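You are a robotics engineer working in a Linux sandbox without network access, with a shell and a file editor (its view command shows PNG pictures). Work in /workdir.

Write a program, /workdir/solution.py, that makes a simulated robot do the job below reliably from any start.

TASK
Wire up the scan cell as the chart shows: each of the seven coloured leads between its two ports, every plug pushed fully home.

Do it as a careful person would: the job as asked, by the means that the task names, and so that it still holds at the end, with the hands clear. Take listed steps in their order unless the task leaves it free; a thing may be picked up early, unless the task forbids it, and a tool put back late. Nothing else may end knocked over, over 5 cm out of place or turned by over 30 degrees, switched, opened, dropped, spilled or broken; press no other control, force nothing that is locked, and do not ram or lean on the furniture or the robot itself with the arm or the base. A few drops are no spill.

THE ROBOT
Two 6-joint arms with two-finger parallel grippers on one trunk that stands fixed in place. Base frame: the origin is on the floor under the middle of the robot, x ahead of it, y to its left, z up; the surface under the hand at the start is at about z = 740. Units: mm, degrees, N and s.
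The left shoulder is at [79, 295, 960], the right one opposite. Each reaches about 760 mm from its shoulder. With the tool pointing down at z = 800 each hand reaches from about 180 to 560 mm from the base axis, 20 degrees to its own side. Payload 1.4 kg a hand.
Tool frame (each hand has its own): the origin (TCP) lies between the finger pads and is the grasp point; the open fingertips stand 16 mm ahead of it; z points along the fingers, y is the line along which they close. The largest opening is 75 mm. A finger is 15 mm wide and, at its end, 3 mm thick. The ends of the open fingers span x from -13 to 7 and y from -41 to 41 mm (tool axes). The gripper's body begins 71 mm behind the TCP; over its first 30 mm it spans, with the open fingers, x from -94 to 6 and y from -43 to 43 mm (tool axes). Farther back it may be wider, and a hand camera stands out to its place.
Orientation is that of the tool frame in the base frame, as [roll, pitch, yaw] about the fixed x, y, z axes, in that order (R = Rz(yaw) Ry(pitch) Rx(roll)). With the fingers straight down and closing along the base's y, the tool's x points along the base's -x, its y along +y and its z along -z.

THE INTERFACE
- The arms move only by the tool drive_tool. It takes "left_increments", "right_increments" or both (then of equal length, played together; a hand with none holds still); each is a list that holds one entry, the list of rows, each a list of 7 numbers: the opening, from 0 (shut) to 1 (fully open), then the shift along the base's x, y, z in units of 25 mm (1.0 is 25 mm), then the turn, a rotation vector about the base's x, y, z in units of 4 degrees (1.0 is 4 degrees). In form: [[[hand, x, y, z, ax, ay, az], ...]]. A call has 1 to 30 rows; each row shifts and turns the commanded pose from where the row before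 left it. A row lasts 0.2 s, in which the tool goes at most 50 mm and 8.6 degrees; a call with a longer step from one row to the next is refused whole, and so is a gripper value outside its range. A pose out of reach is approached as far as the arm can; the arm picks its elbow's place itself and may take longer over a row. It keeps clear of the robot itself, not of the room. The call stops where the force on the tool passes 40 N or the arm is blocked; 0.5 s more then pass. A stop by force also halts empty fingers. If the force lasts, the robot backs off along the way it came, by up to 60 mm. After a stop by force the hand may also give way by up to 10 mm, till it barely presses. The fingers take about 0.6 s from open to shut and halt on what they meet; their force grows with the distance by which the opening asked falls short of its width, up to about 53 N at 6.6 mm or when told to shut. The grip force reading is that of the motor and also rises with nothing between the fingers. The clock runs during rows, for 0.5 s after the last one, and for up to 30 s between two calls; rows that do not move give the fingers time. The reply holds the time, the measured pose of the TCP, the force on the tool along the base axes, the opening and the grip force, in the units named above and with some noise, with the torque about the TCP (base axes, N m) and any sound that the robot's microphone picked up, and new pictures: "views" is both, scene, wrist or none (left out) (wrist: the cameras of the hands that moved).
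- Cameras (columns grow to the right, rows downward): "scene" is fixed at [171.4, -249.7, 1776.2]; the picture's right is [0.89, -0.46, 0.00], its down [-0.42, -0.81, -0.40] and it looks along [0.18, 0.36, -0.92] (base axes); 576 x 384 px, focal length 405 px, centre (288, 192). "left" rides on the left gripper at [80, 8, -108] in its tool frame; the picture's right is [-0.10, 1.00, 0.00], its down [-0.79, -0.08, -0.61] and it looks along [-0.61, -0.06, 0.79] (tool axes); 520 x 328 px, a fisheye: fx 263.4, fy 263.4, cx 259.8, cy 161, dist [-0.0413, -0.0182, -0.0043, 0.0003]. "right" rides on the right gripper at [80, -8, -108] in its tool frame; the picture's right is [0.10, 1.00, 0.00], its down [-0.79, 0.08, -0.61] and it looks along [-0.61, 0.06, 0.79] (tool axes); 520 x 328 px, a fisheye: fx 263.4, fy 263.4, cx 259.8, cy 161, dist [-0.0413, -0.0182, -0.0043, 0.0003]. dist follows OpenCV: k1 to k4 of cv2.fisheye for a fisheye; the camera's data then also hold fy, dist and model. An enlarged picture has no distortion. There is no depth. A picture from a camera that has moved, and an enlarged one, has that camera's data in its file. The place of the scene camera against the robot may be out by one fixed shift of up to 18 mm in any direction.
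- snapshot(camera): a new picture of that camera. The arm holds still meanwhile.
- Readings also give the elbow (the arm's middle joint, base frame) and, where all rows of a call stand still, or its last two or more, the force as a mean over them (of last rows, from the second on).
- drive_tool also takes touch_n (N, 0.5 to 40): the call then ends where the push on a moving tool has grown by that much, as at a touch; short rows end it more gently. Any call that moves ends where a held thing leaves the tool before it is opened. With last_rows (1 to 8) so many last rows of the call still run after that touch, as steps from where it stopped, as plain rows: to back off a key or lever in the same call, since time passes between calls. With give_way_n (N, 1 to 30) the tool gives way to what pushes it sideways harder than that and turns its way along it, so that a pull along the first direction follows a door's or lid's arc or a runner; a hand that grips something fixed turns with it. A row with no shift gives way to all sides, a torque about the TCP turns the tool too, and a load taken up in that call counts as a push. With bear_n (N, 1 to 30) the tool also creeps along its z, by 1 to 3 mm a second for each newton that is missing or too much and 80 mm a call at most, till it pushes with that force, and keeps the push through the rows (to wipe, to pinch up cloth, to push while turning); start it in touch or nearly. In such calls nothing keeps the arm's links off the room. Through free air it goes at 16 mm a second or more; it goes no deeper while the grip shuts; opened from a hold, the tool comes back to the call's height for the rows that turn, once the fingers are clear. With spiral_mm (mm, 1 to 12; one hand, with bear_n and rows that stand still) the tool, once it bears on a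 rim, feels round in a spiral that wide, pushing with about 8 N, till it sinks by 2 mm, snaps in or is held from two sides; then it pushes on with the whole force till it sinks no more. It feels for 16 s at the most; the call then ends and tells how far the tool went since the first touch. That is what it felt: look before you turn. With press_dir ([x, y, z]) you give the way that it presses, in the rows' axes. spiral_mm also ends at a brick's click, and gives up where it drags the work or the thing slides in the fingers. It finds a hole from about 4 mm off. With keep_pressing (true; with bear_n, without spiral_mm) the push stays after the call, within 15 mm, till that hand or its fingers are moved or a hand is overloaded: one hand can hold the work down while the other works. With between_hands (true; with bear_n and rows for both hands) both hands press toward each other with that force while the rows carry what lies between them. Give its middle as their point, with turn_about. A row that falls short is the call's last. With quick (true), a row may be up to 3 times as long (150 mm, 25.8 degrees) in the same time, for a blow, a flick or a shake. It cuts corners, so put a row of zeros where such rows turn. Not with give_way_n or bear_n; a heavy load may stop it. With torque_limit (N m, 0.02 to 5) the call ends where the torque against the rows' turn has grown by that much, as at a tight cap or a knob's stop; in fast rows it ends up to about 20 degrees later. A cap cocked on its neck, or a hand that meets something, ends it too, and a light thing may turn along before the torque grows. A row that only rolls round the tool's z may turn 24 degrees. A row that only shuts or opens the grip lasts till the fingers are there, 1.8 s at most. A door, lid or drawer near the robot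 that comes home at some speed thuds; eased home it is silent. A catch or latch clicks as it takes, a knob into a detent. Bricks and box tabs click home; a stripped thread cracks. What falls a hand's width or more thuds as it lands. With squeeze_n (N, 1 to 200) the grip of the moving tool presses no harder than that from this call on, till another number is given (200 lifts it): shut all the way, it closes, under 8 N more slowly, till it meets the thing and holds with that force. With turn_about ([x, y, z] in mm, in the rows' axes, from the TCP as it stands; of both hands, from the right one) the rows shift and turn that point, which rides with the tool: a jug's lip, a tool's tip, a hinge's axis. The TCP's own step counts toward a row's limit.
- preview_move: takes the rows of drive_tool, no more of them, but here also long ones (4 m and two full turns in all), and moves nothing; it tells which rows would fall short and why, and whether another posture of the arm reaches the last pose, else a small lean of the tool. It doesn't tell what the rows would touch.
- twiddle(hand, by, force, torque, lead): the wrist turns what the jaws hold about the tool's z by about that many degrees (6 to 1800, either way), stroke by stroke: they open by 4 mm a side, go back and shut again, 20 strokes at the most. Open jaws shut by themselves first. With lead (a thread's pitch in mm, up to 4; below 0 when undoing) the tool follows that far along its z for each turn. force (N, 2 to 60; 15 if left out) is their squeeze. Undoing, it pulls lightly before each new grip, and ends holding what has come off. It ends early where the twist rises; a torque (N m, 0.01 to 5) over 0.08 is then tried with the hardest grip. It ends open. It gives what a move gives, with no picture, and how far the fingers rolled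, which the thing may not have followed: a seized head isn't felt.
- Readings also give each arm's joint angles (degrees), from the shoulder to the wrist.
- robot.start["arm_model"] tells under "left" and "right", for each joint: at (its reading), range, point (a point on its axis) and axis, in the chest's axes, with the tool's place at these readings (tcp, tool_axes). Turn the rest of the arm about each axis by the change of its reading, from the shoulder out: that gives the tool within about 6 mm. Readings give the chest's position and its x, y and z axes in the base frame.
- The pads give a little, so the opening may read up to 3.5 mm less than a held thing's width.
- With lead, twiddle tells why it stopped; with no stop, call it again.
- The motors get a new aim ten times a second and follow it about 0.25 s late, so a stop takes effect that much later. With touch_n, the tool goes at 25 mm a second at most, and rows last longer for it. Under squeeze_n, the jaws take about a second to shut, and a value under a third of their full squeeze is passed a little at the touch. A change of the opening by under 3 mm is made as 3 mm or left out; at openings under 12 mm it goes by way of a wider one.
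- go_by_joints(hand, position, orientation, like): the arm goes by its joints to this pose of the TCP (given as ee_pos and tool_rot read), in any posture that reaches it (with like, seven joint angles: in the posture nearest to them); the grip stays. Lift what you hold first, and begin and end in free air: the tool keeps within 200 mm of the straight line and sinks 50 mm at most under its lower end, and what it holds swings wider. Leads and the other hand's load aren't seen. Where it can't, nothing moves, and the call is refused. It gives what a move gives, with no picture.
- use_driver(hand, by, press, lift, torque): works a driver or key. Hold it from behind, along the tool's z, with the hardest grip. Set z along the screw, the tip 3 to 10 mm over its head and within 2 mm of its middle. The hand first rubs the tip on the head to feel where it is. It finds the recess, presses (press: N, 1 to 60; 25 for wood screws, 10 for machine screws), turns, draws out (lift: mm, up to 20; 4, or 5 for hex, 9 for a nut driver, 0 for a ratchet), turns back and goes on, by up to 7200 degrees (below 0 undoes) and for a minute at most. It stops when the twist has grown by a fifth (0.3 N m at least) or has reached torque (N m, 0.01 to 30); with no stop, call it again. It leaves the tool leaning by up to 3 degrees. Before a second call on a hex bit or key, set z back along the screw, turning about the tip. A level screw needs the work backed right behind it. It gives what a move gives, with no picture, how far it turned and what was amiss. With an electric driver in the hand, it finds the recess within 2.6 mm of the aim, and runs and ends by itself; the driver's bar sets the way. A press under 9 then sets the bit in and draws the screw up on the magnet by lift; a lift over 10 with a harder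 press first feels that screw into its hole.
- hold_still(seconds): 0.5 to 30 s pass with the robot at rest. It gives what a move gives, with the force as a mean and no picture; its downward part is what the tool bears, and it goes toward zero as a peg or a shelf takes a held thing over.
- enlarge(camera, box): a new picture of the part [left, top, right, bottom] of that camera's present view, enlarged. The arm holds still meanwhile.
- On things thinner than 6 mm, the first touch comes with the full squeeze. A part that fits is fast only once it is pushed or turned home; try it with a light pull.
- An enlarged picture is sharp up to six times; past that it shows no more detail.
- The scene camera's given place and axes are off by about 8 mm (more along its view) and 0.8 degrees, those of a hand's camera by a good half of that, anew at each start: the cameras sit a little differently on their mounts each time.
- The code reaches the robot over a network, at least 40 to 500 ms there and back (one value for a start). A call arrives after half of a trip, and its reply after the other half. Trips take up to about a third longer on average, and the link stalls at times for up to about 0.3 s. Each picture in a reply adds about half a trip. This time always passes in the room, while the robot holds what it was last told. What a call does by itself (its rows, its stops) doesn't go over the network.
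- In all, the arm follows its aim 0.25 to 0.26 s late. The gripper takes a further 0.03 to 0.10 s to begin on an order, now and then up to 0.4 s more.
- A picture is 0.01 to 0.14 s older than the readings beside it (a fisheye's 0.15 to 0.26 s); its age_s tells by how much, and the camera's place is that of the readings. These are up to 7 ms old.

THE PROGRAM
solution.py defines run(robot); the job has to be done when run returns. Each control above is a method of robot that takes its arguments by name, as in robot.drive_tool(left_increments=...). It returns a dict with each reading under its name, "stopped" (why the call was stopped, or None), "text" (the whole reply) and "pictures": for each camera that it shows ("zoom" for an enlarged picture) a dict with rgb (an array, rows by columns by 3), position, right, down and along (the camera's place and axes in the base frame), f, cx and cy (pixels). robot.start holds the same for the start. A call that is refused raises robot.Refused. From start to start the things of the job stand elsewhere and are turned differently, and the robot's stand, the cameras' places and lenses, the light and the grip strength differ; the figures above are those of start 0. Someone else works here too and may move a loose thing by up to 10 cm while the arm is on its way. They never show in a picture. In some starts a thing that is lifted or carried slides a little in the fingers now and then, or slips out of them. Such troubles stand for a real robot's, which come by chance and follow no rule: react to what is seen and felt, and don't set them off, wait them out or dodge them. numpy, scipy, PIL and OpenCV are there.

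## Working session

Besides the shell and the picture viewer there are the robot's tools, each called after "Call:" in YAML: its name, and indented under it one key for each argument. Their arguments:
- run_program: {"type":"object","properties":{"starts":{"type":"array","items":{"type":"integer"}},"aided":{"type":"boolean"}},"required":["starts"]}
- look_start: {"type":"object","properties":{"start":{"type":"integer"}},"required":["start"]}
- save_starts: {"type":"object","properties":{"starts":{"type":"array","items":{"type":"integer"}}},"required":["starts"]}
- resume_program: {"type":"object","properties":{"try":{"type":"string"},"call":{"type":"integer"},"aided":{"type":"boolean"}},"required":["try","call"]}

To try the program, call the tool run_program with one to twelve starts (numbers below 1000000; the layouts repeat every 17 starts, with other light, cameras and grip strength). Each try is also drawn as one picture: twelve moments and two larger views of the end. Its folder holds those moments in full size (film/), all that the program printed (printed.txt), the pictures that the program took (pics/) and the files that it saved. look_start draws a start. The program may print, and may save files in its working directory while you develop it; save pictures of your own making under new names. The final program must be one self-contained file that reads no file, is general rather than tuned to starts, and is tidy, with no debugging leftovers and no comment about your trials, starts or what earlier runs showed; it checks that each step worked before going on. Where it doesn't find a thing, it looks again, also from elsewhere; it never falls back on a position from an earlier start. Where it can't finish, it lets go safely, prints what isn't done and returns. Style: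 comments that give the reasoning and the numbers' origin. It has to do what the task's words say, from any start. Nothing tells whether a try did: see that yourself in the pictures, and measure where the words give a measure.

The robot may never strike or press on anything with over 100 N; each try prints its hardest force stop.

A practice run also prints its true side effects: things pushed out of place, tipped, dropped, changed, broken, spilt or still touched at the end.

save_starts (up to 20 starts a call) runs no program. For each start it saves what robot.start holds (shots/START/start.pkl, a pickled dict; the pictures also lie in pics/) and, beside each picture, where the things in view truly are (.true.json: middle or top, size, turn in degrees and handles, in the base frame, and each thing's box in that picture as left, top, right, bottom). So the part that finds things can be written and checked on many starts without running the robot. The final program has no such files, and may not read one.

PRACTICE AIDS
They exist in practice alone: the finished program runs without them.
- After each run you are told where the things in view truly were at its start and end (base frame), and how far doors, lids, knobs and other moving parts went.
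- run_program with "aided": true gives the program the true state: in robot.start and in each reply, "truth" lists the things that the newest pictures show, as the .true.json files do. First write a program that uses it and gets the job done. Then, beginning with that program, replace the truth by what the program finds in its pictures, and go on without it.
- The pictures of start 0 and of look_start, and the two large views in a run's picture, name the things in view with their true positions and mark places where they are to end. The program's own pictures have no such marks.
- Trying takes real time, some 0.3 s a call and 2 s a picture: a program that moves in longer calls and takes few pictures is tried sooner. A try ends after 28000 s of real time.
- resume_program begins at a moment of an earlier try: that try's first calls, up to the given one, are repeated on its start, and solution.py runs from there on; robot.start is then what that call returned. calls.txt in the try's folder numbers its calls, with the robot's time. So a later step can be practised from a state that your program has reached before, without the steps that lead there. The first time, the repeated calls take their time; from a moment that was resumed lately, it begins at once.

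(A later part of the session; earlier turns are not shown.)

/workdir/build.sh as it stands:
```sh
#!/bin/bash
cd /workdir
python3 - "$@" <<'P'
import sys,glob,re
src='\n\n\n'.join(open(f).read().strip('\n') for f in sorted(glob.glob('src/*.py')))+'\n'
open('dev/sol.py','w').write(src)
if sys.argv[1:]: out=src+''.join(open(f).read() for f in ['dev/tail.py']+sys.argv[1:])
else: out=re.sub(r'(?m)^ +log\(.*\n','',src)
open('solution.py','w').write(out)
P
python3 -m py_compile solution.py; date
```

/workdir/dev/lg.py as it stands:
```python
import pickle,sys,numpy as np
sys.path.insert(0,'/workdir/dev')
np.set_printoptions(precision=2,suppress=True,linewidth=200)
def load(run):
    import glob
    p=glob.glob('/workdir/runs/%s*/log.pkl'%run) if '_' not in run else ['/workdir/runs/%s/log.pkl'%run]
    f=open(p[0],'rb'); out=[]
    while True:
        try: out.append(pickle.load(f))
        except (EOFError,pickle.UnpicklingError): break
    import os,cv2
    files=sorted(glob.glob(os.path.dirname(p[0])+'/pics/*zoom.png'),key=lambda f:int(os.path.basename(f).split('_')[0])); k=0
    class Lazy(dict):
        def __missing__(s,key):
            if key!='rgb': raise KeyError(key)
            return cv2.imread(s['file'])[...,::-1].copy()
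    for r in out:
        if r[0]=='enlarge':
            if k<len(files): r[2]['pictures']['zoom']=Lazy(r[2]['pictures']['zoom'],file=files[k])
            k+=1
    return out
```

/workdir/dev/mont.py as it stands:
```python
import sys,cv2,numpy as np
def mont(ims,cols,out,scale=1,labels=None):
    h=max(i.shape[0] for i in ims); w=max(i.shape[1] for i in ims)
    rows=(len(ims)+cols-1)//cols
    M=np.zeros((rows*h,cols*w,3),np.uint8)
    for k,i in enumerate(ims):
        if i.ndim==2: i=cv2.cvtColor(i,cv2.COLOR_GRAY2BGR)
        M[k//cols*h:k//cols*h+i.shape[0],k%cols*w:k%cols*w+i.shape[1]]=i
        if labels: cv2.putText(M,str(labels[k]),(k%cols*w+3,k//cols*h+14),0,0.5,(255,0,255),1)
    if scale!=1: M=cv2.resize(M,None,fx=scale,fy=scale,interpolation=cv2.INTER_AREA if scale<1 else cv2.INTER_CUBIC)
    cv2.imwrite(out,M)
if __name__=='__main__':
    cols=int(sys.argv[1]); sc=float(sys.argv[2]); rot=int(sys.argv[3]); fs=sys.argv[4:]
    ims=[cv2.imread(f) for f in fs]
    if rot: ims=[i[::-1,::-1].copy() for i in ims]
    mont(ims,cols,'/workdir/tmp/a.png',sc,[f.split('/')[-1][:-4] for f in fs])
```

Call:
run_program:
  starts: [68,69,70,71,72,73,74,80,81,83,84,88]

```text
start 68: the program ran to its end; ended at 792 s after 404 calls; force stops 0; side effects: none; picture: runs/025_start68/film.png
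truly, at the start (base frame, mm): blue lead middle [329.0, 308.0, 743.0]; blue plug middle [461.0, 301.0, 746.0], turned -102.0 degrees; blue plug middle [453.0, 260.0, 746.0], turned -102.0 degrees; yellow lead middle [336.0, -82.0, 743.0]; yellow plug middle [454.0, -32.0, 746.0], turned -69.0 degrees; yellow plug middle [469.0, -71.0, 746.0], turned -69.0 degrees; green lead middle [384.0, 469.0, 743.0]; green plug middle [515.0, 445.0, 746.0], turned -110.0 degrees; green plug middle [500.0, 405.0, 746.0], turned -110.0 degrees; orange lead middle [348.0, 130.0, 743.0]; orange plug middle [479.0, 149.0, 746.0], turned -91.0 degrees; orange plug middle [478.0, 107.0, 746.0], turned -91.0 degrees; purple lead middle [264.0, -241.0, 742.0]; purple plug middle [394.0, -247.0, 746.0], turned -102.0 degrees; purple plug middle [385.0, -288.0, 746.0], turned -102.0 degrees; red lead middle [353.0, -3.0, 743.0]
truly, at the end (base frame, mm): blue lead middle [429.0, 312.0, 754.0]; blue plug middle [545.0, 426.0, 772.0], turned -90.0 degrees; blue plug middle [545.0, 195.0, 772.0], turned -90.0 degrees; yellow lead middle [428.0, 272.0, 756.0]; yellow plug middle [545.0, 384.0, 772.0], turned -90.0 degrees; yellow plug middle [545.0, 155.0, 772.0], turned -90.0 degrees; green lead middle [421.0, 204.0, 755.0]; green plug middle [545.0, 290.0, 772.0], turned -90.0 degrees; green plug middle [545.0, 115.0, 772.0], turned -90.0 degrees; orange lead middle [421.0, -12.0, 754.0]; orange plug middle [545.0, 75.0, 772.0], turned -90.0 degrees; orange plug middle [545.0, -95.0, 772.0], turned -90.0 degrees; purple lead middle [427.0, -71.0, 754.0]; purple plug middle [542.0, 35.0, 772.0], turned -90.0 degrees; purple plug middle [542.0, -179.0, 772.0], turned -90.0 degrees;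 red lead middle [441.0, -154.0, 753.0]

start 69: the program ran to its end; ended at 975 s after 530 calls; force stops 1, the hardest at 40 N; side effects: none; picture: runs/025_start69/film.png
truly, at the start (base frame, mm): blue lead middle [347.0, 294.0, 743.0]; blue plug middle [479.0, 283.0, 746.0], turned -104.0 degrees; blue plug middle [469.0, 242.0, 746.0], turned -104.0 degrees; yellow lead middle [330.0, -98.0, 744.0]; yellow plug middle [451.0, -41.0, 746.0], turned -73.0 degrees; yellow plug middle [460.0, -82.0, 746.0], turned -77.0 degrees; green lead middle [347.0, 397.0, 743.0]; green plug middle [478.0, 379.0, 746.0], turned -107.0 degrees; green plug middle [466.0, 339.0, 746.0], turned -107.0 degrees; orange lead middle [367.0, 136.0, 743.0]; orange plug middle [490.0, 185.0, 746.0], turned -77.0 degrees; orange plug middle [499.0, 144.0, 746.0], turned -77.0 degrees; purple lead middle [373.0, -282.0, 743.0]; purple plug middle [500.0, -255.0, 746.0], turned -87.0 degrees; purple plug middle [502.0, -297.0, 746.0], turned -87.0 degrees; red lead middle [308.0, 55.0, 743.0]
truly, at the end (base frame, mm): blue lead middle [430.0, 311.0, 752.0]; blue plug middle [544.0, 426.0, 772.0], turned -90.0 degrees; blue plug middle [544.0, 195.0, 771.0], turned -91.0 degrees; yellow lead middle [428.0, 267.0, 755.0]; yellow plug middle [545.0, 384.0, 772.0], turned -90.0 degrees; yellow plug middle [545.0, 155.0, 772.0], turned -90.0 degrees; green lead middle [421.0, 198.0, 756.0]; green plug middle [545.0, 290.0, 772.0], turned -90.0 degrees; green plug middle [545.0, 115.0, 772.0], turned -90.0 degrees; orange lead middle [421.0, -14.0, 756.0]; orange plug middle [545.0, 75.0, 772.0], turned -90.0 degrees; orange plug middle [545.0, -95.0,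 772.0], turned -90.0 degrees; purple lead middle [449.0, -71.0, 753.0]; purple plug middle [543.0, 35.0, 772.0], turned -90.0 degrees; purple plug middle [542.0, -179.0, 772.0], turned -90.0 degrees; red lead middle [451.0, -151.0, 762.0]

start 70: the program ran to its end; ended at 916 s after 501 calls; force stops 0; side effects: none; picture: runs/025_start70/film.png
truly, at the start (base frame, mm): blue lead middle [376.0, 196.0, 743.0]; blue plug middle [488.0, 266.0, 746.0], turned -67.0 degrees; blue plug middle [505.0, 227.0, 746.0], turned -67.0 degrees; yellow lead middle [331.0, -77.0, 743.0]; yellow plug middle [459.0, -43.0, 746.0], turned -84.0 degrees; yellow plug middle [463.0, -84.0, 746.0], turned -84.0 degrees; green lead middle [347.0, 452.0, 743.0]; green plug middle [477.0, 429.0, 746.0], turned -109.0 degrees; green plug middle [463.0, 389.0, 746.0], turned -109.0 degrees; orange lead middle [375.0, 140.0, 745.0]; orange plug middle [511.0, 165.0, 746.0], turned -87.0 degrees; orange plug middle [497.0, 140.0, 746.0], turned -75.0 degrees; purple lead middle [294.0, -294.0, 743.0]; purple plug middle [419.0, -260.0, 746.0], turned -84.0 degrees; purple plug middle [423.0, -302.0, 746.0], turned -84.0 degrees; red lead middle [381.0, 104.0, 746.0]
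truly, at the end (base frame, mm): blue lead middle [429.0, 310.0, 752.0]; blue plug middle [544.0, 425.0, 771.0], turned -89.0 degrees; blue plug middle [544.0, 195.0, 771.0], turned -90.0 degrees; yellow lead middle [446.0, 264.0, 757.0]; yellow plug middle [545.0, 155.0, 772.0], turned -90.0 degrees; yellow plug middle [545.0, 383.0, 772.0], turned -89.0 degrees; green lead middle [421.0, 212.0, 755.0]; green plug middle [545.0, 290.0, 772.0], turned -90.0 degrees; green plug middle [545.0, 115.0, 771.0], turned -90.0 degrees; orange lead middle [421.0, -11.0, 755.0]; orange plug middle [545.0, 75.0, 772.0], turned -90.0 degrees; orange plug middle [545.0, -95.0, 772.0], turned -90.0 degrees; purple lead middle [427.0, -71.0, 754.0]; purple plug middle [542.0, 35.0, 772.0], turned -90.0 degrees; purple plug middle [542.0, -179.0, 772.0], turned -90.0 degrees; red lead middle [442.0, -152.0, 752.0]

start 71: the program ran to its end; ended at 1274 s after 585 calls; force stops 1, the hardest at 40 N; side effects: none; picture: runs/025_start71/film.png
truly, at the start (base frame, mm): blue lead middle [374.0, 143.0, 743.0]; blue plug middle [471.0, 233.0, 746.0], turned -56.0 degrees; blue plug middle [494.0, 198.0, 746.0], turned -57.0 degrees; yellow lead middle [356.0, -42.0, 743.0]; yellow plug middle [478.0, -101.0, 746.0], turned -126.0 degrees; yellow plug middle [449.0, -132.0, 746.0], turned -119.0 degrees; green lead middle [317.0, 315.0, 743.0]; green plug middle [448.0, 338.0, 746.0], turned -89.0 degrees; green plug middle [449.0, 296.0, 746.0], turned -89.0 degrees; orange lead middle [301.0, 84.0, 744.0]; orange plug middle [428.0, 111.0, 747.0], turned -88.0 degrees; orange plug middle [434.0, 69.0, 746.0], turned -88.0 degrees; purple lead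 middle [294.0, -296.0, 743.0]; purple plug middle [424.0, -333.0, 746.0], turned -110.0 degrees; purple plug middle [397.0, -363.0, 746.0], turned -108.0 degrees; red lead middle [342.0, -17.0, 745.0]
truly, at the end (base frame, mm): blue lead middle [430.0, 260.0, 754.0]; blue plug middle [545.0, 376.0, 772.0], turned -90.0 degrees; blue plug middle [545.0, 145.0, 772.0], turned -90.0 degrees; yellow lead middle [453.0, 199.0, 788.0]; yellow plug middle [544.0, 105.0, 772.0], turned -91.0 degrees; yellow plug middle [545.0, 333.0, 772.0], turned -89.0 degrees; green lead middle [422.0, 148.0, 753.0]; green plug middle [545.0, 240.0, 772.0], turned -90.0 degrees; green plug middle [545.0, 65.0, 772.0], turned -90.0 degrees; orange lead middle [421.0, -62.0, 755.0]; orange plug middle [545.0, 25.0, 772.0], turned -90.0 degrees; orange plug middle [545.0, -145.0, 772.0], turned -90.0 degrees; purple lead middle [453.0, -168.0, 754.0]; purple plug middle [542.0, -15.0, 772.0], turned -90.0 degrees; purple plug middle [542.0, -229.0, 772.0], turned -90.0 degrees; red lead middle [459.0, -181.0, 758.0]

start 72: the program ran to its end; ended at 2487 s after 1022 calls; force stops 0; side effects: none; picture: runs/025_start72/film.png
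truly, at the start (base frame, mm): blue lead middle [289.0, 269.0, 743.0]; blue plug middle [419.0, 300.0, 746.0], turned -79.0 degrees; blue plug middle [415.0, 283.0, 746.0], turned -78.0 degrees; yellow lead middle [327.0, -46.0, 743.0]; yellow plug middle [455.0, -11.0, 746.0], turned -84.0 degrees; yellow plug middle [459.0, -53.0, 746.0], turned -84.0 degrees; green lead middle [349.0, 460.0, 743.0]; green plug middle [479.0, 434.0, 746.0], turned -111.0 degrees; green plug middle [464.0, 394.0, 746.0], turned -111.0 degrees; orange lead middle [376.0, 212.0, 743.0]; orange plug middle [506.0, 229.0, 746.0], turned -87.0 degrees; orange plug middle [507.0, 187.0, 746.0], turned -93.0 degrees; purple lead middle [344.0, -287.0, 743.0]; purple plug middle [474.0, -284.0, 746.0], turned -98.0 degrees; purple plug middle [468.0, -326.0, 746.0], turned -98.0 degrees; red lead middle [363.0, 92.0, 743.0]
truly, at the end (base frame, mm): blue lead middle [245.0, 154.0, 742.0]; blue plug middle [328.0, 248.0, 746.0], turned -54.0 degrees; blue plug middle [368.0, 217.0, 746.0], turned -56.0 degrees; yellow lead middle [264.0, -94.0, 742.0]; yellow plug middle [381.0, -42.0, 746.0], turned -75.0 degrees; yellow plug middle [399.0, -84.0, 746.0], turned -78.0 degrees; green lead middle [249.0, 141.0, 744.0]; green plug middle [315.0, 268.0, 747.0], turned -35.0 degrees; green plug middle [390.0, 158.0, 747.0], turned -71.0 degrees; orange lead middle [385.0, 121.0, 743.0]; orange plug middle [436.0, 10.0, 746.0], turned -169.0 degrees; orange plug middle [464.0, 82.0, 749.0], turned -58.0 degrees; purple lead middle [427.0, -79.0, 760.0]; purple plug middle [542.0, 35.0, 772.0], turned -91.0 degrees; purple plug middle [542.0, -179.0, 772.0], turned -90.0 degrees; red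 lead middle [441.0, -149.0, 759.0]
Not done: no blue plug in LINE SENSOR DATA
Not done: no yellow plug in LINE SENSOR SYNC
Not done: no green plug in LIGHT GATE OUT
Not done: no blue plug in SCAN CONTROLLER DATA
Not done: no yellow plug in SCAN CONTROLLER SYNC
Not done: no green plug in SCAN CONTROLLER GATE
Not done: no orange plug in SCAN CONTROLLER LAMP
Not done: no orange plug in SIGNAL LAMP IN

start 73: the program ran to its end; ended at 1020 s after 539 calls; force stops 0; side effects: none; picture: runs/025_start73/film.png
truly, at the start (base frame, mm): blue lead middle [345.0, 201.0, 743.0]; blue plug middle [477.0, 211.0, 746.0], turned -95.0 degrees; blue plug middle [474.0, 169.0, 746.0], turned -95.0 degrees; yellow lead middle [381.0, -147.0, 743.0]; yellow plug middle [512.0, -130.0, 746.0], turned -92.0 degrees; yellow plug middle [511.0, -172.0, 746.0], turned -92.0 degrees; green lead middle [342.0, 273.0, 743.0]; green plug middle [470.0, 309.0, 746.0], turned -84.0 degrees; green plug middle [474.0, 267.0, 746.0], turned -84.0 degrees; orange lead middle [363.0, 113.0, 743.0]; orange plug middle [494.0, 130.0, 746.0], turned -92.0 degrees; orange plug middle [493.0, 88.0, 746.0], turned -92.0 degrees; purple lead middle [371.0, -344.0, 743.0]; purple plug middle [500.0, -336.0, 746.0], turned -96.0 degrees; purple plug middle [496.0, -378.0, 746.0], turned -96.0 degrees; red lead middle [342.0, -23.0, 743.0]
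truly, at the end (base frame, mm): blue lead middle [431.0, 261.0, 751.0]; blue plug middle [545.0, 376.0, 772.0], turned -90.0 degrees; blue plug middle [544.0, 145.0, 771.0], turned -90.0 degrees; yellow lead middle [523.0, 221.0, 765.0]; yellow plug middle [545.0, 105.0, 772.0], turned -90.0 degrees; yellow plug middle [545.0, 334.0, 772.0], turned -93.0 degrees; green lead middle [422.0, 148.0, 753.0]; green plug middle [545.0, 239.0, 772.0], turned -89.0 degrees; green plug middle [545.0, 65.0, 772.0], turned -90.0 degrees; orange lead middle [421.0, -60.0, 755.0]; orange plug middle [545.0, 25.0, 772.0], turned -90.0 degrees; orange plug middle [545.0, -145.0, 772.0], turned -90.0 degrees; purple lead middle [449.0, -120.0, 752.0]; purple plug middle [542.0, -15.0, 772.0], turned -90.0 degrees; purple plug middle [542.0, -229.0, 772.0], turned -90.0 degrees; red lead middle [452.0, -202.0, 761.0]

start 74: the program ran to its end; ended at 967 s after 486 calls; force stops 0; side effects: none; picture: runs/025_start74/film.png
truly, at the start (base frame, mm): blue lead middle [371.0, 262.0, 744.0]; blue plug middle [497.0, 263.0, 746.0], turned -101.0 degrees; blue plug middle [502.0, 223.0, 746.0], turned -99.0 degrees; yellow lead middle [298.0, -38.0, 743.0]; yellow plug middle [430.0, -28.0, 746.0], turned -95.0 degrees; yellow plug middle [426.0, -70.0, 746.0], turned -95.0 degrees; green lead middle [321.0, 314.0, 744.0]; green plug middle [442.0, 375.0, 746.0], turned -72.0 degrees; green plug middle [449.0, 335.0, 746.0], turned -71.0 degrees; orange lead middle [382.0, 98.0, 743.0]; orange plug middle [498.0, 161.0, 746.0], turned -71.0 degrees; orange plug middle [512.0, 122.0, 746.0], turned -71.0 degrees; purple lead middle [340.0, -391.0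, 743.0]; purple plug middle [434.0, -301.0, 746.0], turned -56.0 degrees; purple plug middle [458.0, -336.0, 746.0], turned -56.0 degrees; red lead middle [378.0, -21.0, 744.0]
truly, at the end (base frame, mm): blue lead middle [430.0, 312.0, 752.0]; blue plug middle [545.0, 426.0, 772.0], turned -90.0 degrees; blue plug middle [544.0, 195.0, 772.0], turned -91.0 degrees; yellow lead middle [463.0, 266.0, 777.0]; yellow plug middle [545.0, 155.0, 772.0], turned -90.0 degrees; yellow plug middle [545.0, 383.0, 772.0], turned -89.0 degrees; green lead middle [422.0, 198.0, 764.0]; green plug middle [545.0, 290.0, 772.0], turned 70.0 degrees; green plug middle [545.0, 115.0, 772.0], turned -151.0 degrees; orange lead middle [421.0, -6.0, 756.0]; orange plug middle [545.0, 75.0, 772.0], turned -90.0 degrees; orange plug middle [545.0, -95.0, 772.0], turned -91.0 degrees; purple lead middle [428.0, -71.0, 751.0]; purple plug middle [542.0, 35.0, 772.0], turned -90.0 degrees; purple plug middle [542.0, -179.0, 772.0], turned -90.0 degrees; red lead middle [469.0, -155.0, 759.0]

start 80: the program ran to its end; ended at 1006 s after 437 calls; force stops 0; side effects: none; picture: runs/025_start80/film.png
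truly, at the start (base frame, mm): blue lead middle [300.0, 189.0, 743.0]; blue plug middle [431.0, 172.0, 746.0], turned -106.0 degrees; blue plug middle [419.0, 132.0, 746.0], turned -106.0 degrees; yellow lead middle [315.0, -116.0, 744.0]; yellow plug middle [436.0, -161.0, 746.0], turned -118.0 degrees; yellow plug middle [422.0, -197.0, 746.0], turned -122.0 degrees; green lead middle [368.0, 257.0, 743.0]; green plug middle [494.0, 299.0, 746.0], turned -81.0 degrees; green plug middle [501.0, 258.0, 746.0], turned -81.0 degrees; orange lead middle [304.0, 13.0, 743.0]; orange plug middle [418.0, 79.0, 746.0], turned -67.0 degrees; orange plug middle [434.0, 40.0, 746.0], turned -70.0 degrees; purple lead middle [307.0, -397.0, 743.0]; purple plug middle [437.0, -392.0, 746.0], turned -97.0 degrees; purple plug middle [432.0, -434.0, 746.0], turned -97.0 degrees; red lead middle [319.0, -53.0, 743.0]
truly, at the end (base frame, mm): blue lead middle [429.0, 209.0, 754.0]; blue plug middle [545.0, 326.0, 772.0], turned -90.0 degrees; blue plug middle [544.0, 95.0, 772.0], turned -90.0 degrees; yellow lead middle [428.0, 170.0, 755.0]; yellow plug middle [545.0, 284.0, 772.0], turned -90.0 degrees; yellow plug middle [545.0, 55.0, 772.0], turned -91.0 degrees; green lead middle [421.0, 105.0, 755.0]; green plug middle [545.0, 190.0, 772.0], turned -90.0 degrees; green plug middle [545.0, 15.0, 772.0], turned -91.0 degrees; orange lead middle [421.0, -113.0, 755.0]; orange plug middle [545.0, -25.0, 772.0], turned -90.0 degrees; orange plug middle [545.0, -195.0, 772.0], turned -90.0 degrees; purple lead middle [428.0, -174.0, 751.0]; purple plug middle [542.0, -65.0, 772.0], turned -90.0 degrees; purple plug middle [542.0, -279.0, 772.0], turned -90.0 degrees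; red lead middle [446.0, -253.0, 762.0]

start 81: the program ran to its end; ended at 1411 s after 689 calls; force stops 0; side effects: none; picture: runs/025_start81/film.png
truly, at the start (base frame, mm): blue lead middle [379.0, 333.0, 744.0]; blue plug middle [509.0, 298.0, 746.0], turned -117.0 degrees; blue plug middle [483.0, 253.0, 746.0], turned -113.0 degrees; yellow lead middle [328.0, -66.0, 743.0]; yellow plug middle [459.0, -47.0, 746.0], turned -91.0 degrees; yellow plug middle [458.0, -89.0, 746.0], turned -91.0 degrees; green lead middle [334.0, 313.0, 743.0]; green plug middle [438.0, 398.0, 747.0], turned -60.0 degrees; green plug middle [456.0, 362.0, 747.0], turned -59.0 degrees; orange lead middle [292.0, 131.0, 743.0]; orange plug middle [430.0, 148.0, 746.0], turned -83.0 degrees; orange plug middle [413.0, 113.0, 746.0], turned -82.0 degrees; purple lead middle [376.0, -279.0, 743.0]; purple plug middle [498.0, -321.0, 746.0], turned -118.0 degrees; purple plug middle [478.0, -358.0, 746.0], turned -118.0 degrees; red lead middle [348.0, 52.0, 743.0]
truly, at the end (base frame, mm): blue lead middle [432.0, 317.0, 763.0]; blue plug middle [544.0, 426.0, 772.0], turned -90.0 degrees; blue plug middle [544.0, 195.0, 772.0], turned 88.0 degrees; yellow lead middle [447.0, 268.0, 759.0]; yellow plug middle [545.0, 155.0, 772.0], turned -90.0 degrees; yellow plug middle [545.0, 384.0, 772.0], turned -90.0 degrees; green lead middle [428.0, 189.0, 763.0]; green plug middle [545.0, 290.0, 772.0], turned 90.0 degrees; green plug middle [545.0, 115.0, 772.0], turned 174.0 degrees; orange lead middle [422.0, -8.0, 753.0]; orange plug middle [545.0, 75.0, 772.0], turned -90.0 degrees; orange plug middle [545.0, -95.0, 772.0], turned -90.0 degrees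; purple lead middle [427.0, -69.0, 754.0]; purple plug middle [542.0, 35.0, 772.0], turned -90.0 degrees; purple plug middle [543.0, -179.0, 772.0], turned -90.0 degrees; red lead middle [442.0, -152.0, 752.0]

start 83: the program ran to its end; ended at 866 s after 473 calls; force stops 0; side effects: none; picture: runs/025_start83/film.png
truly, at the start (base frame, mm): blue lead middle [348.0, 297.0, 743.0]; blue plug middle [482.0, 310.0, 746.0], turned -103.0 degrees; blue plug middle [472.0, 269.0, 746.0], turned -103.0 degrees; yellow lead middle [306.0, -43.0, 743.0]; yellow plug middle [437.0, -23.0, 746.0], turned -90.0 degrees; yellow plug middle [436.0, -65.0, 746.0], turned -90.0 degrees; green lead middle [260.0, 424.0, 742.0]; green plug middle [379.0, 365.0, 746.0], turned -126.0 degrees; green plug middle [354.0, 331.0, 746.0], turned -126.0 degrees; orange lead middle [346.0, 184.0, 743.0]; orange plug middle [478.0, 186.0, 746.0], turned -98.0 degrees; orange plug middle [472.0, 145.0, 746.0], turned -98.0 degrees; purple lead middle [332.0, -334.0, 743.0]; purple plug middle [439.0, -260.0, 746.0], turned -65.0 degrees; purple plug middle [457.0, -298.0, 746.0], turned -65.0 degrees; red lead middle [322.0, 65.0, 743.0]
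truly, at the end (base frame, mm): blue lead middle [431.0, 306.0, 753.0]; blue plug middle [545.0, 426.0, 772.0], turned -90.0 degrees; blue plug middle [545.0, 195.0, 772.0], turned -90.0 degrees; yellow lead middle [443.0, 255.0, 764.0]; yellow plug middle [545.0, 155.0, 772.0], turned -90.0 degrees; yellow plug middle [545.0, 384.0, 772.0], turned -90.0 degrees; green lead middle [421.0, 210.0, 758.0]; green plug middle [545.0, 290.0, 772.0], turned -90.0 degrees; green plug middle [545.0, 115.0, 771.0], turned -90.0 degrees; orange lead middle [421.0, -7.0, 755.0]; orange plug middle [545.0, 75.0, 772.0], turned -90.0 degrees; orange plug middle [545.0, -95.0, 772.0], turned -90.0 degrees; purple lead middle [429.0, -71.0, 750.0]; purple plug middle [542.0, 35.0, 772.0], turned -90.0 degrees; purple plug middle [542.0, -179.0, 772.0], turned -90.0 degrees; red lead middle [451.0, -152.0, 761.0]

start 84: the program ran to its end; ended at 1113 s after 599 calls; force stops 0; side effects: none; picture: runs/025_start84/film.png
truly, at the start (base frame, mm): blue lead middle [317.0, 242.0, 743.0]; blue plug middle [447.0, 266.0, 746.0], turned -89.0 degrees; blue plug middle [448.0, 224.0, 746.0], turned -89.0 degrees; yellow lead middle [383.0, -125.0, 743.0]; yellow plug middle [515.0, -115.0, 746.0], turned -95.0 degrees; yellow plug middle [512.0, -157.0, 746.0], turned -95.0 degrees; green lead middle [335.0, 342.0, 743.0]; green plug middle [461.0, 382.0, 746.0], turned -81.0 degrees; green plug middle [467.0, 340.0, 746.0], turned -81.0 degrees; orange lead middle [336.0, 120.0, 743.0]; orange plug middle [466.0, 144.0, 746.0], turned -89.0 degrees; orange plug middle [467.0, 102.0, 746.0], turned -89.0 degrees; purple lead middle [271.0, -306.0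, 743.0]; purple plug middle [397.0, -275.0, 746.0], turned -86.0 degrees; purple plug middle [401.0, -317.0, 746.0], turned -86.0 degrees; red lead middle [382.0, 48.0, 743.0]
truly, at the end (base frame, mm): blue lead middle [429.0, 262.0, 754.0]; blue plug middle [545.0, 376.0, 772.0], turned -90.0 degrees; blue plug middle [545.0, 145.0, 772.0], turned -90.0 degrees; yellow lead middle [455.0, 219.0, 756.0]; yellow plug middle [545.0, 105.0, 772.0], turned -91.0 degrees; yellow plug middle [545.0, 334.0, 772.0], turned -90.0 degrees; green lead middle [421.0, 149.0, 755.0]; green plug middle [545.0, 240.0, 772.0], turned -90.0 degrees; green plug middle [545.0, 65.0, 772.0], turned -90.0 degrees; orange lead middle [422.0, -51.0, 756.0]; orange plug middle [545.0, 25.0, 772.0], turned -90.0 degrees; orange plug middle [545.0, -145.0, 772.0], turned -87.0 degrees; purple lead middle [428.0, -122.0, 752.0]; purple plug middle [542.0, -15.0, 772.0], turned -89.0 degrees; purple plug middle [542.0, -229.0, 772.0], turned -90.0 degrees; red lead middle [440.0, -201.0, 755.0]

start 88: the program ran to its end; ended at 970 s after 487 calls; force stops 1, the hardest at 40 N; side effects: none; picture: runs/025_start88/film.png
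truly, at the start (base frame, mm): blue lead middle [374.0, 143.0, 743.0]; blue plug middle [471.0, 233.0, 746.0], turned -56.0 degrees; blue plug middle [494.0, 198.0, 746.0], turned -57.0 degrees; yellow lead middle [356.0, -42.0, 743.0]; yellow plug middle [478.0, -101.0, 746.0], turned -126.0 degrees; yellow plug middle [449.0, -132.0, 746.0], turned -119.0 degrees; green lead middle [317.0, 315.0, 743.0]; green plug middle [448.0, 338.0, 746.0], turned -89.0 degrees; green plug middle [449.0, 296.0, 746.0], turned -89.0 degrees; orange lead middle [301.0, 84.0, 744.0]; orange plug middle [428.0, 111.0, 747.0], turned -88.0 degrees; orange plug middle [434.0, 69.0, 746.0], turned -88.0 degrees; purple lead middle [294.0, -296.0, 743.0]; purple plug middle [424.0, -333.0, 746.0], turned -110.0 degrees; purple plug middle [397.0, -363.0, 746.0], turned -108.0 degrees; red lead middle [342.0, -17.0, 745.0]
truly, at the end (base frame, mm): blue lead middle [429.0, 260.0, 753.0]; blue plug middle [545.0, 376.0, 772.0], turned -90.0 degrees; blue plug middle [545.0, 145.0, 772.0], turned -90.0 degrees; yellow lead middle [526.0, 193.0, 796.0]; yellow plug middle [544.0, 105.0, 772.0], turned -90.0 degrees; yellow plug middle [543.0, 334.0, 772.0], turned -90.0 degrees; green lead middle [422.0, 149.0, 754.0]; green plug middle [545.0, 240.0, 772.0], turned -90.0 degrees; green plug middle [545.0, 65.0, 772.0], turned -90.0 degrees; orange lead middle [421.0, -64.0, 755.0]; orange plug middle [545.0, 25.0, 771.0], turned -90.0 degrees; orange plug middle [545.0, -145.0, 772.0], turned -90.0 degrees; purple lead middle [428.0, -124.0, 765.0]; purple plug middle [540.0, -18.0, 773.0], turned -83.0 degrees; purple plug middle [542.0, -229.0, 773.0], turned -91.0 degrees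; red lead middle [654.0, 80.0, 788.0]
Not done: no red plug in SCAN CONTROLLER POWER
Not done: no red plug in POWER SUPPLY A
```

```bash
cd /workdir && bash build.sh; head -60 runs/025_start72/out.txt | cut -c1-220
```

```text
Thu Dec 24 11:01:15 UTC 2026
2    fingers left 0.58 0.58 168 [-0.0 -0.9  3.5  0.1 -0.0  0.5]
4    fingers left 0.67 0.67 168 [-0.5 -1.9  3.6  0.1  0.1  0.1]
6      row left 0.46 0.46 3555 tip moved [  -7.7 -106.6   -0.2] [-1.4 -1.2  7.2]
7      row left 0.61 0.61 1426 tip moved [-0.4 -0.0 -1.4] [-0.1 -0.4 -0.1]
10    fingers right 0.70 0.70 166 [-2.9  4.2  7.3 -0.4 -0.3 -0.2]
12      row right 0.63 0.63 3105 tip moved [ -0.6 -93.9   0.9] [ 2.9  1.5 -3.4]
13      row right 0.93 0.93 1167 tip moved [-0.2 -0.4 -1.2] [ 0.1 -0.3  0.0]
15      row left 0.47 0.47 3743 tip moved [ 1.9 -5.1  5.2] [-1.3 -0.5 -0.2]
16      row left 0.57 0.57 1087 tip moved [ 0.1  0.2 -0.5] [-0.0 -0.0 -0.0]
17      row right 0.64 0.64 3766 tip moved [ 1.7 -3.3 -0.3] [ 0.1 -0.1 -0.0]
18      row right 0.84 0.84 1157 tip moved [-0.2  0.0 -0.1] [-0.0 -0.0 -0.0]
18 SURVEY 0 blu(-142,203,11;7) blu(-149,185,13;8) yel(-121,-118,9;8) yel(-106,-102,6;10) gre(-85,341,-18;10) gre(-100,300,-18;8) ora(-55,133,4;10) ora(-53,92,-2;10) pur(-89,-421,-9;10) pur(-97,-376,-9;8) red(-71,-47,-11;
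18 order yel pur bla red ora blu gre
18 CLEAR orange [-55.0 133.2   0.0   0.0   0.0   4.1]
18    to [-170.0  283.2   25.0]
21      row left 0 0.37 914 tip moved [0.0 0.0 0.0] [ 0.0 -0.0 -0.0]
21    inspect 0.45 [  -9.9   -1.3    9.0  -15.6  -15.6 -168.5]
24      row left 0.50 0.50 3755 tip moved [ 1.1 -1.2  1.7] [-0.5 -0.0 -0.3]
25      row left 0.57 0.57 1060 tip moved [-0.1  0.1 -0.3] [-0.0 -0.0 -0.0]
26      row right 0.64 0.64 3422 tip moved [0.5 0.7 0.0] [ 0.2 -0.0  0.2]
27      row right 0.82 0.82 1044 tip moved [-0.4  0.1  0.1] [-0.0 -0.0 -0.0]
27 SURVEY 0 blu(-142,203,11;8) blu(-149,185,13;8) yel(-121,-119,8;9) yel(-107,-104,7;10) gre(-85,342,-18;8) gre(-101,300,-18;8) ora(-55,133,4;10) ora(-54,91,-3;10) pur(-89,-421,-9;10) pur(-102,-375,-10;10) red(-72,-48,-1
27 order yel pur bla red ora blu gre
27 CLEAR orange [-55.2 132.9   0.0   0.0   0.0   4.3]
27    to [-170.0  282.9   25.0]
30      row left 0 0.37 929 tip moved [0.0 0.0 0.0] [-0.0  0.0  0.0]
30    inspect 0.44 [ -12.2   -1.7   10.3  -23.0  -14.1 -167.9]
33      row left 0.50 0.50 3727 tip moved [ 0.5 -0.7  1.0] [-0.3 -0.0 -0.3]
34      row left 0.57 0.57 1037 tip moved [-0.0  0.1 -0.3] [-0.0 -0.0 -0.0]
35      row right 0.63 0.63 3618 tip moved [0.3 0.4 0.1] [ 0.1 -0.0  0.1]
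36      row right 0.85 0.85 1094 tip moved [-0.2  0.0  0.0] [-0.0 -0.0  0.0]
36 SURVEY 0 blu(-142,202,10;8) blu(-149,185,13;8) yel(-121,-120,7;8) yel(-107,-104,6;10) gre(-85,342,-18;8) gre(-101,300,-18;8) ora(-54,92,-2;9) ora(-55,133,5;9) pur(-89,-421,-9;10) pur(-96,-377,-11;10) red(-72,-48,-10;1
36 order yel pur bla red ora blu gre
36 CLEAR orange [-55.2 132.8   0.0   0.0   0.0   4.6]
36    to [-170.0  282.8   25.0]
39      row left 0.40 0.40 927 tip moved [4.2 4.2 2.5] [ 0.2 -0.7  0.6]
39    inspect 0.87 [-0.1  0.1  7.5 12.3  1.4  1.2]
39    hold 32 0 0.47 0.00 0 32
40    leg [-3.3  0.2 -3.5 -0.1  0.6 -0.1] [-0.5  0.0  2.0]
41    leg [ 1.5 -0.6  0.6 -0.1 -0.1 -0.1] [-0.9  0.3  1.9]
42    fix [ 1.1  0.2  0.4 -0.1 -0.3  0.0] [ 0.1 -0.5  1.9]
43    gentle 15.50
45    pick True 15.00
52      row left 0.49 0.49 3740 tip moved [ 0.3 -0.0  0.8] [-0.3 -0.0  0.1]
53      row left 0.57 0.57 1048 tip moved [ 0.0  0.1 -0.3] [-0.0 -0.0 -0.0]
54      row right 0.63 0.63 3467 tip moved [0.3 0.1 0.0] [ 0.0 -0.0  0.0]
55      row right 0.83 0.83 1044 tip moved [-0.2  0.0  0.1] [-0.0 -0.0 -0.0]
55 SURVEY 0 blu(-142,202,11;8) blu(-149,185,13;8) yel(-121,-119,8;9) yel(-106,-104,6;10) gre(-85,341,-19;8) gre(-97,299,-20;8) ora(-54,91,-3;10) ora(-156,284,47;8) pur(-89,-421,-9;10) pur(-102,-375,-10;10) red(-72,-48,-1
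55 order yel pur bla red ora blu gre
55 CHOSE yellow [-121.2 -119.1    0.0    0.0    0.0    7.6] ('SCAN CONTROLLER', 'SYNC')
55 DIRECT left 32 0 True
58      row left 0.48 0.48 1231 tip moved [-2.5  7.8 -4.5] [0.9 0.8 0.3]
58    inspect 0.18 [  14.3    4.5    6.5   -0.1    0.1 -178.0]
61      row left 0.49 0.49 3733 tip moved [ 0.1 -0.5  0.7] [-0.2 -0.0 -0.2]
62      row left 0.55 0.55 1046 tip moved [-0.0  0.0 -0.3] [-0.0 -0.0 -0.0]
63      row right 0.63 0.63 3535 tip moved [-0.0  0.3 -0.2] [0.0 0.1 0.1]
64      row right 0.83 0.83 1057 tip moved [-0.2  0.0  0.1] [-0.0 -0.0 -0.0]
64 SURVEY 0 blu(-142,202,11;8) blu(-149,185,13;8) yel(-121,-119,7;8) yel(-106,-104,6;10) gre(-85,341,-18;8) gre(-101,300,-18;8) ora(-54,91,-2;10) ora(-156,285,48;10) pur(-89,-421,-9;10) pur(-96,-377,-11;10) red(-72,-48,-
64 order yel pur bla red ora blu gre
64 CHOSE yellow [-120.9 -119.5    0.0    0.0    0.0    6.8] ('SCAN CONTROLLER', 'SYNC')
```

```bash
cd /workdir/dev && bash b2.sh 025_start88 | cut -c1-250; bash b2.sh 025_start72 | cut -c1-200 | head -24
```

```text
0@16 s0+14 | CLEAR gre -112,293,1  | to [-130 372 21]
1@35 s0+14 | blu -88,187,34 LSD | D l | OK
2@58 s1+13 | blu -74,172,-26 SCD | D l | OK
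3@80 s2+12 | yel -82,-144,-36 SCS | D l | OK
4@103 s3+11 | yel -144,-148,-61 LSS | D l | !blocked | OK
5@125 s4+10 | pur -132,-378,-19 SCS | D r | OK
6@148 s5+9 | pur -249,-320,-93 RSU | RELAY right 10 0 [-190 -300 0]
7@167 s5+9 | pur -173,-314,-44 RSU | D r | OK
8@189 s6+8 | bla -131,-269,-65 PSB | D r | hold 26 -24 8.00 0.00 0 14 | LIFT [-170 -176 2] [-130 -326] -1.00 | held 0.66 [15 0 0 0 -2 -0] 0.97 | ASIDE [0 -60 0] 0.00
9@218 s6+8 | bla -111,-383,31 RSP | D r | LIFT [-240 -460 0] [-130 -426] 1.00 | OK
10@247 s7+7 | bla -147,-350,6 PSB | D r | held 0.84 [3 0 4 0 -11 1] 1.00 | !blocked | OK
11@270 s8+6 | red -77,-10,-45 SCP | RELAY left 32 0 [-190 -110 0] | hold 26 28 8.74 0.00 0 14 | !thud
12@292 s8+6 | red -181,-109,-51 SCP | D r | pick True 17.90 | LIFT [-193 44 2] [-145 -270] 1.00 | !thud thud left the
13@312 s8+4
14@322 s8+4
15@328 s8+4 | ora -115,39,3 SLI | D r | OK
16@350 s9+3
17@360 s9+3
18@366 s9+3 | ora -149,37,62 SCL | D l | OK
19@388 s10+2
20@398 s10+2
21@404 s10+2 | gre -111,250,1 SCG | D l | LIFT [-222 249 2] [-130 200] -1.00 | OK
22@431 s11+1
23@441 s11+1
24@447 s11+1 | gre -99,148,33 LGO | D l | !blocked | !force on 40 N | OK
25@471 s12+0
26@481 s12+0
27@487 s12+0 | cpu 121.45

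0@18 s0+14 | CLEAR ora -55,133,4  | to [-170 283 25] | inspect 0.45 [-9 -1 9 -15 -15 -168]
1@27 s0+14 | CLEAR ora -55,133,4  | to [-170 282 25] | inspect 0.44 [-12 -1 10 -23 -14 -167]
2@36 s0+14 | CLEAR ora -55,133,5  | to [-170 282 25]
3@55 s0+14 | yel -121,-119,8 SCS | D l | inspect 0.18 [14 4 6 -0 0 -178]
4@64 s0+14 | yel -121,-120,7 SCS | D l | inspect 0.43 [13 5 6 0 0 2] | hold 28 0 16.23 0.01 0 28 | TOW l 13.01 [-163 -121 0] [-75 -60 0]
5@80 s0+14 | yel -181,-151,10 LSS | D l | inspect 0.29 [-4 -11 6 0 -0 2] | TOW l 12.54 [-221 -158 2] [15 45 0]
6@94 s0+14 | yel -160,-164,15 SCS | D l | TOW l 8.30 [-137 -168 0] [45 -45 0]
7@111 s0+14 | CLEAR gre -85,341,-18  | to [-90 391 -6]
8@129 s0+14 | blu -149,185,13 SCD | D l | inspect 0.44 [-9 -1 12 26 -61 156]
9@138 s0+14 | blu -142,203,11 LSD | D l | hold 26 -24 16.01 0.72 0 14 | TOW l 4.77 [-212 188 0] [-60 90 0]
10@154 s0+14 | blu -150,185,8 SCD | D l | inspect 0.41 [-7 -2 11 -28 -62 -160] | TOW l 7.04 [-123 195 0] [30 45 0]
11@168 s0+14 | blu -151,185,7 SCD | D l | inspect 0.35 [-11 -1 14 -26 -10 -168] | TOW l 1.14 [-181 178 1] [30 60 0]
12@181 s0+14 | CLEAR bla -121,-322,-18  | to [-170 -332 -24]
13@199 s0+14 | red -64,-7,-10 SCP | D l | LIFT [-212 18 0] [-130 -220] 1.00 | OK
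14@225 s1+13 | red -121,-134,-23 PSA | D r | !blocked | !blocked | OK
15@246 s2+12 | CLEAR yel -182,-136,19  | to [-170 -295 -18] | inspect 0.27 [-7 3 17 24 -68 156] | TOW r 0.80 [-221 -149 15] [-15 -60 0]
16@259 s2+12 | CLEAR yel -182,-136,20  | to [-170 -205 2] | inspect 0.22 [-8 4 16 -26 -62 -160] | TOW r 1.22 [-216 -147 17] [0 -60 0]
17@271 s2+12 | CLEAR yel -170,-154,20  | to [-170 -193 10] | hold 28 8 4.93 0.00 0 28 | pick True 15.20
18@288 s2+12 | ora -58,95,-18 SLI | RELAY left 32 0 [-170 -20 0]
19@307 s2+12 | gre -96,299,-24 LGO | D l | ASIDE [-45 45 0] 0.00
20@336 s2+12 | gre -71,242,-1 LGO | D l | inspect 0.50 [-6 0 6 -0 0 -0] | held 1.16 [-5 -0 1 1 -1 0] 1.00 | ASIDE [30 -45 0] 0.00
21@357 s2+12 | gre -76,152,-8 SCG | D l | held 1.36 [-8 -0 -3 0 -3 0] 1.00 | ASIDE [-60 45 0] 0.00
22@378 s2+12 | gre -165,70,-24 SCG | D l | inspect 0.40 [-9 -0 12 -31 -69 -156] | TOW l 0.98 [-194 83 6] [-30 30 0]
```

```bash
cd /workdir/dev && cat ms.py | head -40; python3 ms.py 3 1 025_start72:o6,o7,o15,o16,o21,o13
```

```text
# ms.py cols scale run:n,on,.. ... : pictures of several runs
from show import *
ims=[];names=[]
for a in sys.argv[3:]:
    run,_,ks=a.partition(':'); P=pictures(load(run))
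    for k in ks.split(','):
        o=k[0]=='o'; k=k.lstrip('o')
        for n in [n for n in P if int(k.split('-')[0])<=n<=int(k.split('-')[-1])]:
            p=P[n]; names.append('%s:%d'%(run[9:],n))
            ims.append(cv2.resize((overlay(p) if o else np.uint8(255*(p['pic']['rgb'][...,::-1]/255)**0.7))[::-1,::-1].copy(),(520,520)))
mont(ims,int(sys.argv[1]),'/workdir/tmp/a.png',float(sys.argv[2]),names)
```

View /workdir/tmp/a.png

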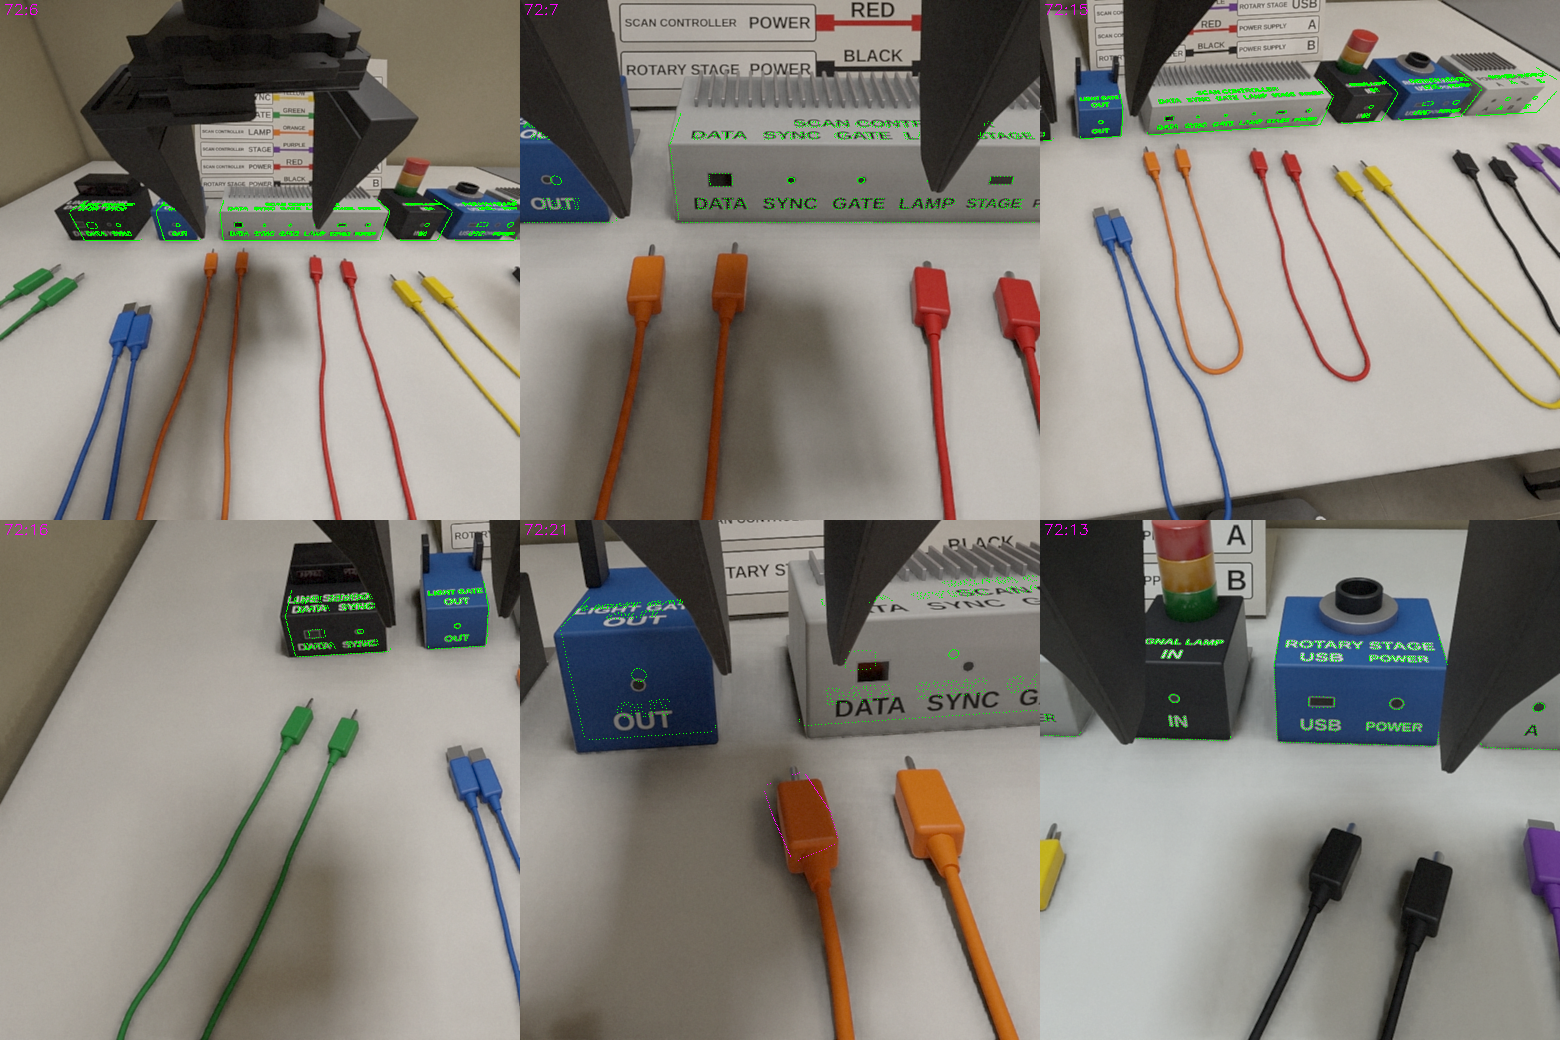

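```bash
cd /workdir/dev && awk '$1>=270 && $1<=322' ../runs/025_start88/out.txt | grep -v ' row ' | cut -c1-260; python3 ms.py 4 0.75 025_start88:273-312; cat show.py
```

```text
270 SURVEY 8 gre(-111,250,0;10) gre(-127,372,21;10) ora(-115,38,4;7) ora(-129,74,-4;7) red(-91,-20,-47;9) red(-77,-10,-45;9)
270 order red ora gre
270 CHOSE red [-76.9 -10.0   0.0   0.0   0.0 -44.6] ('SCAN CONTROLLER', 'POWER')
270 RELAY left 32 0 [-190.0 -110.0    0.0]
273    inspect 0.90 [0.1 0.2 6.7 0.3 0.3 1.9]
273    hold 26 28 8.74 0.00 0 14
274    leg [-0.6 -0.2 -0.9 -0.1  0.1 -1.2] [ 0.0 -0.2  0.7]
275    leg [ 0.8 -2.6  0.2 -0.5 -0.3 -0.4] [-0.5 -0.4  1.9]
277    leg [ 1.8 -1.8  0.3 -0.6 -0.4  0.1] [-2.3  0.9  0.5]
279    leg [-0.7 -0.6 -2.8 -0.1  0.3  0.7] [ 3.3 -1.8 -0.6]
280    gentle 15.70
282    pick True 15.00
287    ! heard: thud
292 SURVEY 8 gre(-111,251,0;10) gre(-127,372,21;10) ora(-122,76,3;8) ora(-115,39,4;9) red(-240,-78,-129;10) red(-181,-109,-51;10)
292 order red ora gre
292 CHOSE red [-181.0 -108.7    0.0    0.0    0.0  -50.6] ('SCAN CONTROLLER', 'POWER')
292 DIRECT right 32 0 True
295    inspect 0.98 [-0.0 -0.2  9.0 23.4 -0.7  0.3]
295    hold 32 0 0.47 0.00 0 32
296    leg [-1.3  1.2 -1.1  0.2 -0.1 -0.8] [-0.2  0.9  0.3]
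297    leg [ 0.4  0.9  0.1  0.1 -0.1 -0.2] [-1.2 -0.2  1.7]
298    fix [ 0.1  0.3 -0.3  0.0 -0.0 -0.0] [-0.5  0.9  1.3]
299    gentle 18.60
302    snag 0.75 0.00
302    pick True 17.90
302    LIFT [-193.5   44.4    2.7] [-145.0 -270.0] 1.00
312 SURVEY 8 gre(-111,251,0;10) gre(-127,372,21;10) ora(-115,38,3;9) ora(-123,76,1;10)
322 SURVEY 8 gre(-111,251,0;9) gre(-127,372,21;9) ora(-115,39,3;9) ora(-123,77,1;10)
# show.py run cols scale n1 n2 ... : pictures by call number (as in out.txt), upright; prefix o = with overlays
from lg import *
from sol import *
from mont import mont
def pictures(L):
    n=0; P={}
    for r in L:
        if r[0] in('start','look','cal','plug','note'):
            if r[0]!='start' and r[1] in P: P[r[1]].setdefault(r[0],[]).append(r[2])
            continue
        n+=1
        if r[2].get('pictures'): P[n]=dict(pic=list(r[2]['pictures'].values())[0])
    return P
def view(p):
    l=p['look'][0]; c=(p.get('cal') or [l])[-1]
    return View(p['pic'],c['camera'],c['mount'],c['width'])
def overlay(p,up=1):
    v=view(p); im=cv2.resize(np.uint8(255*(p['pic']['rgb'][...,::-1]/255)**0.7),None,fx=up,fy=up,interpolation=cv2.INTER_CUBIC)
    def dots(px,c):
        for u,w in np.round((px+0.5)*up-0.5).astype(int): im[w,u]=c
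    if 'cal' in p and not p['cal'][0]['row']:
        v.free[3:-3,3:-3]=1; dots(v.draw(open_fingers_shape,inv(p['cal'][-1]['mount']))[1],(0,255,0))
    elif 'cal' in p: dots(v.draw(row_shape,inv(v.camera))[1],(0,255,0))
    for g in p.get('plug',[]): dots(v.draw(plug_shape,inv(g['camera'])@g['T'])[1],(255,255,0) if g['match']>.6 else (255,0,255))
    return im
if __name__=='__main__':
    P=pictures(load(sys.argv[1])); ims=[]; names=[]
    for a in sys.argv[4:]:
        o=a[0]=='o'; a=a.lstrip('o')
        ns=[n for n in P if int(a.split('-')[0])<=n<=int(a.split('-')[-1])]
        for n in ns:
            p=P[n]; names.append(n)
            ims.append((overlay(p) if o else np.uint8(255*(p['pic']['rgb'][...,::-1]/255)**0.7))[::-1,::-1].copy())
    mont(ims,int(sys.argv[2]),'/workdir/tmp/a.png',float(sys.argv[3]),names)
```

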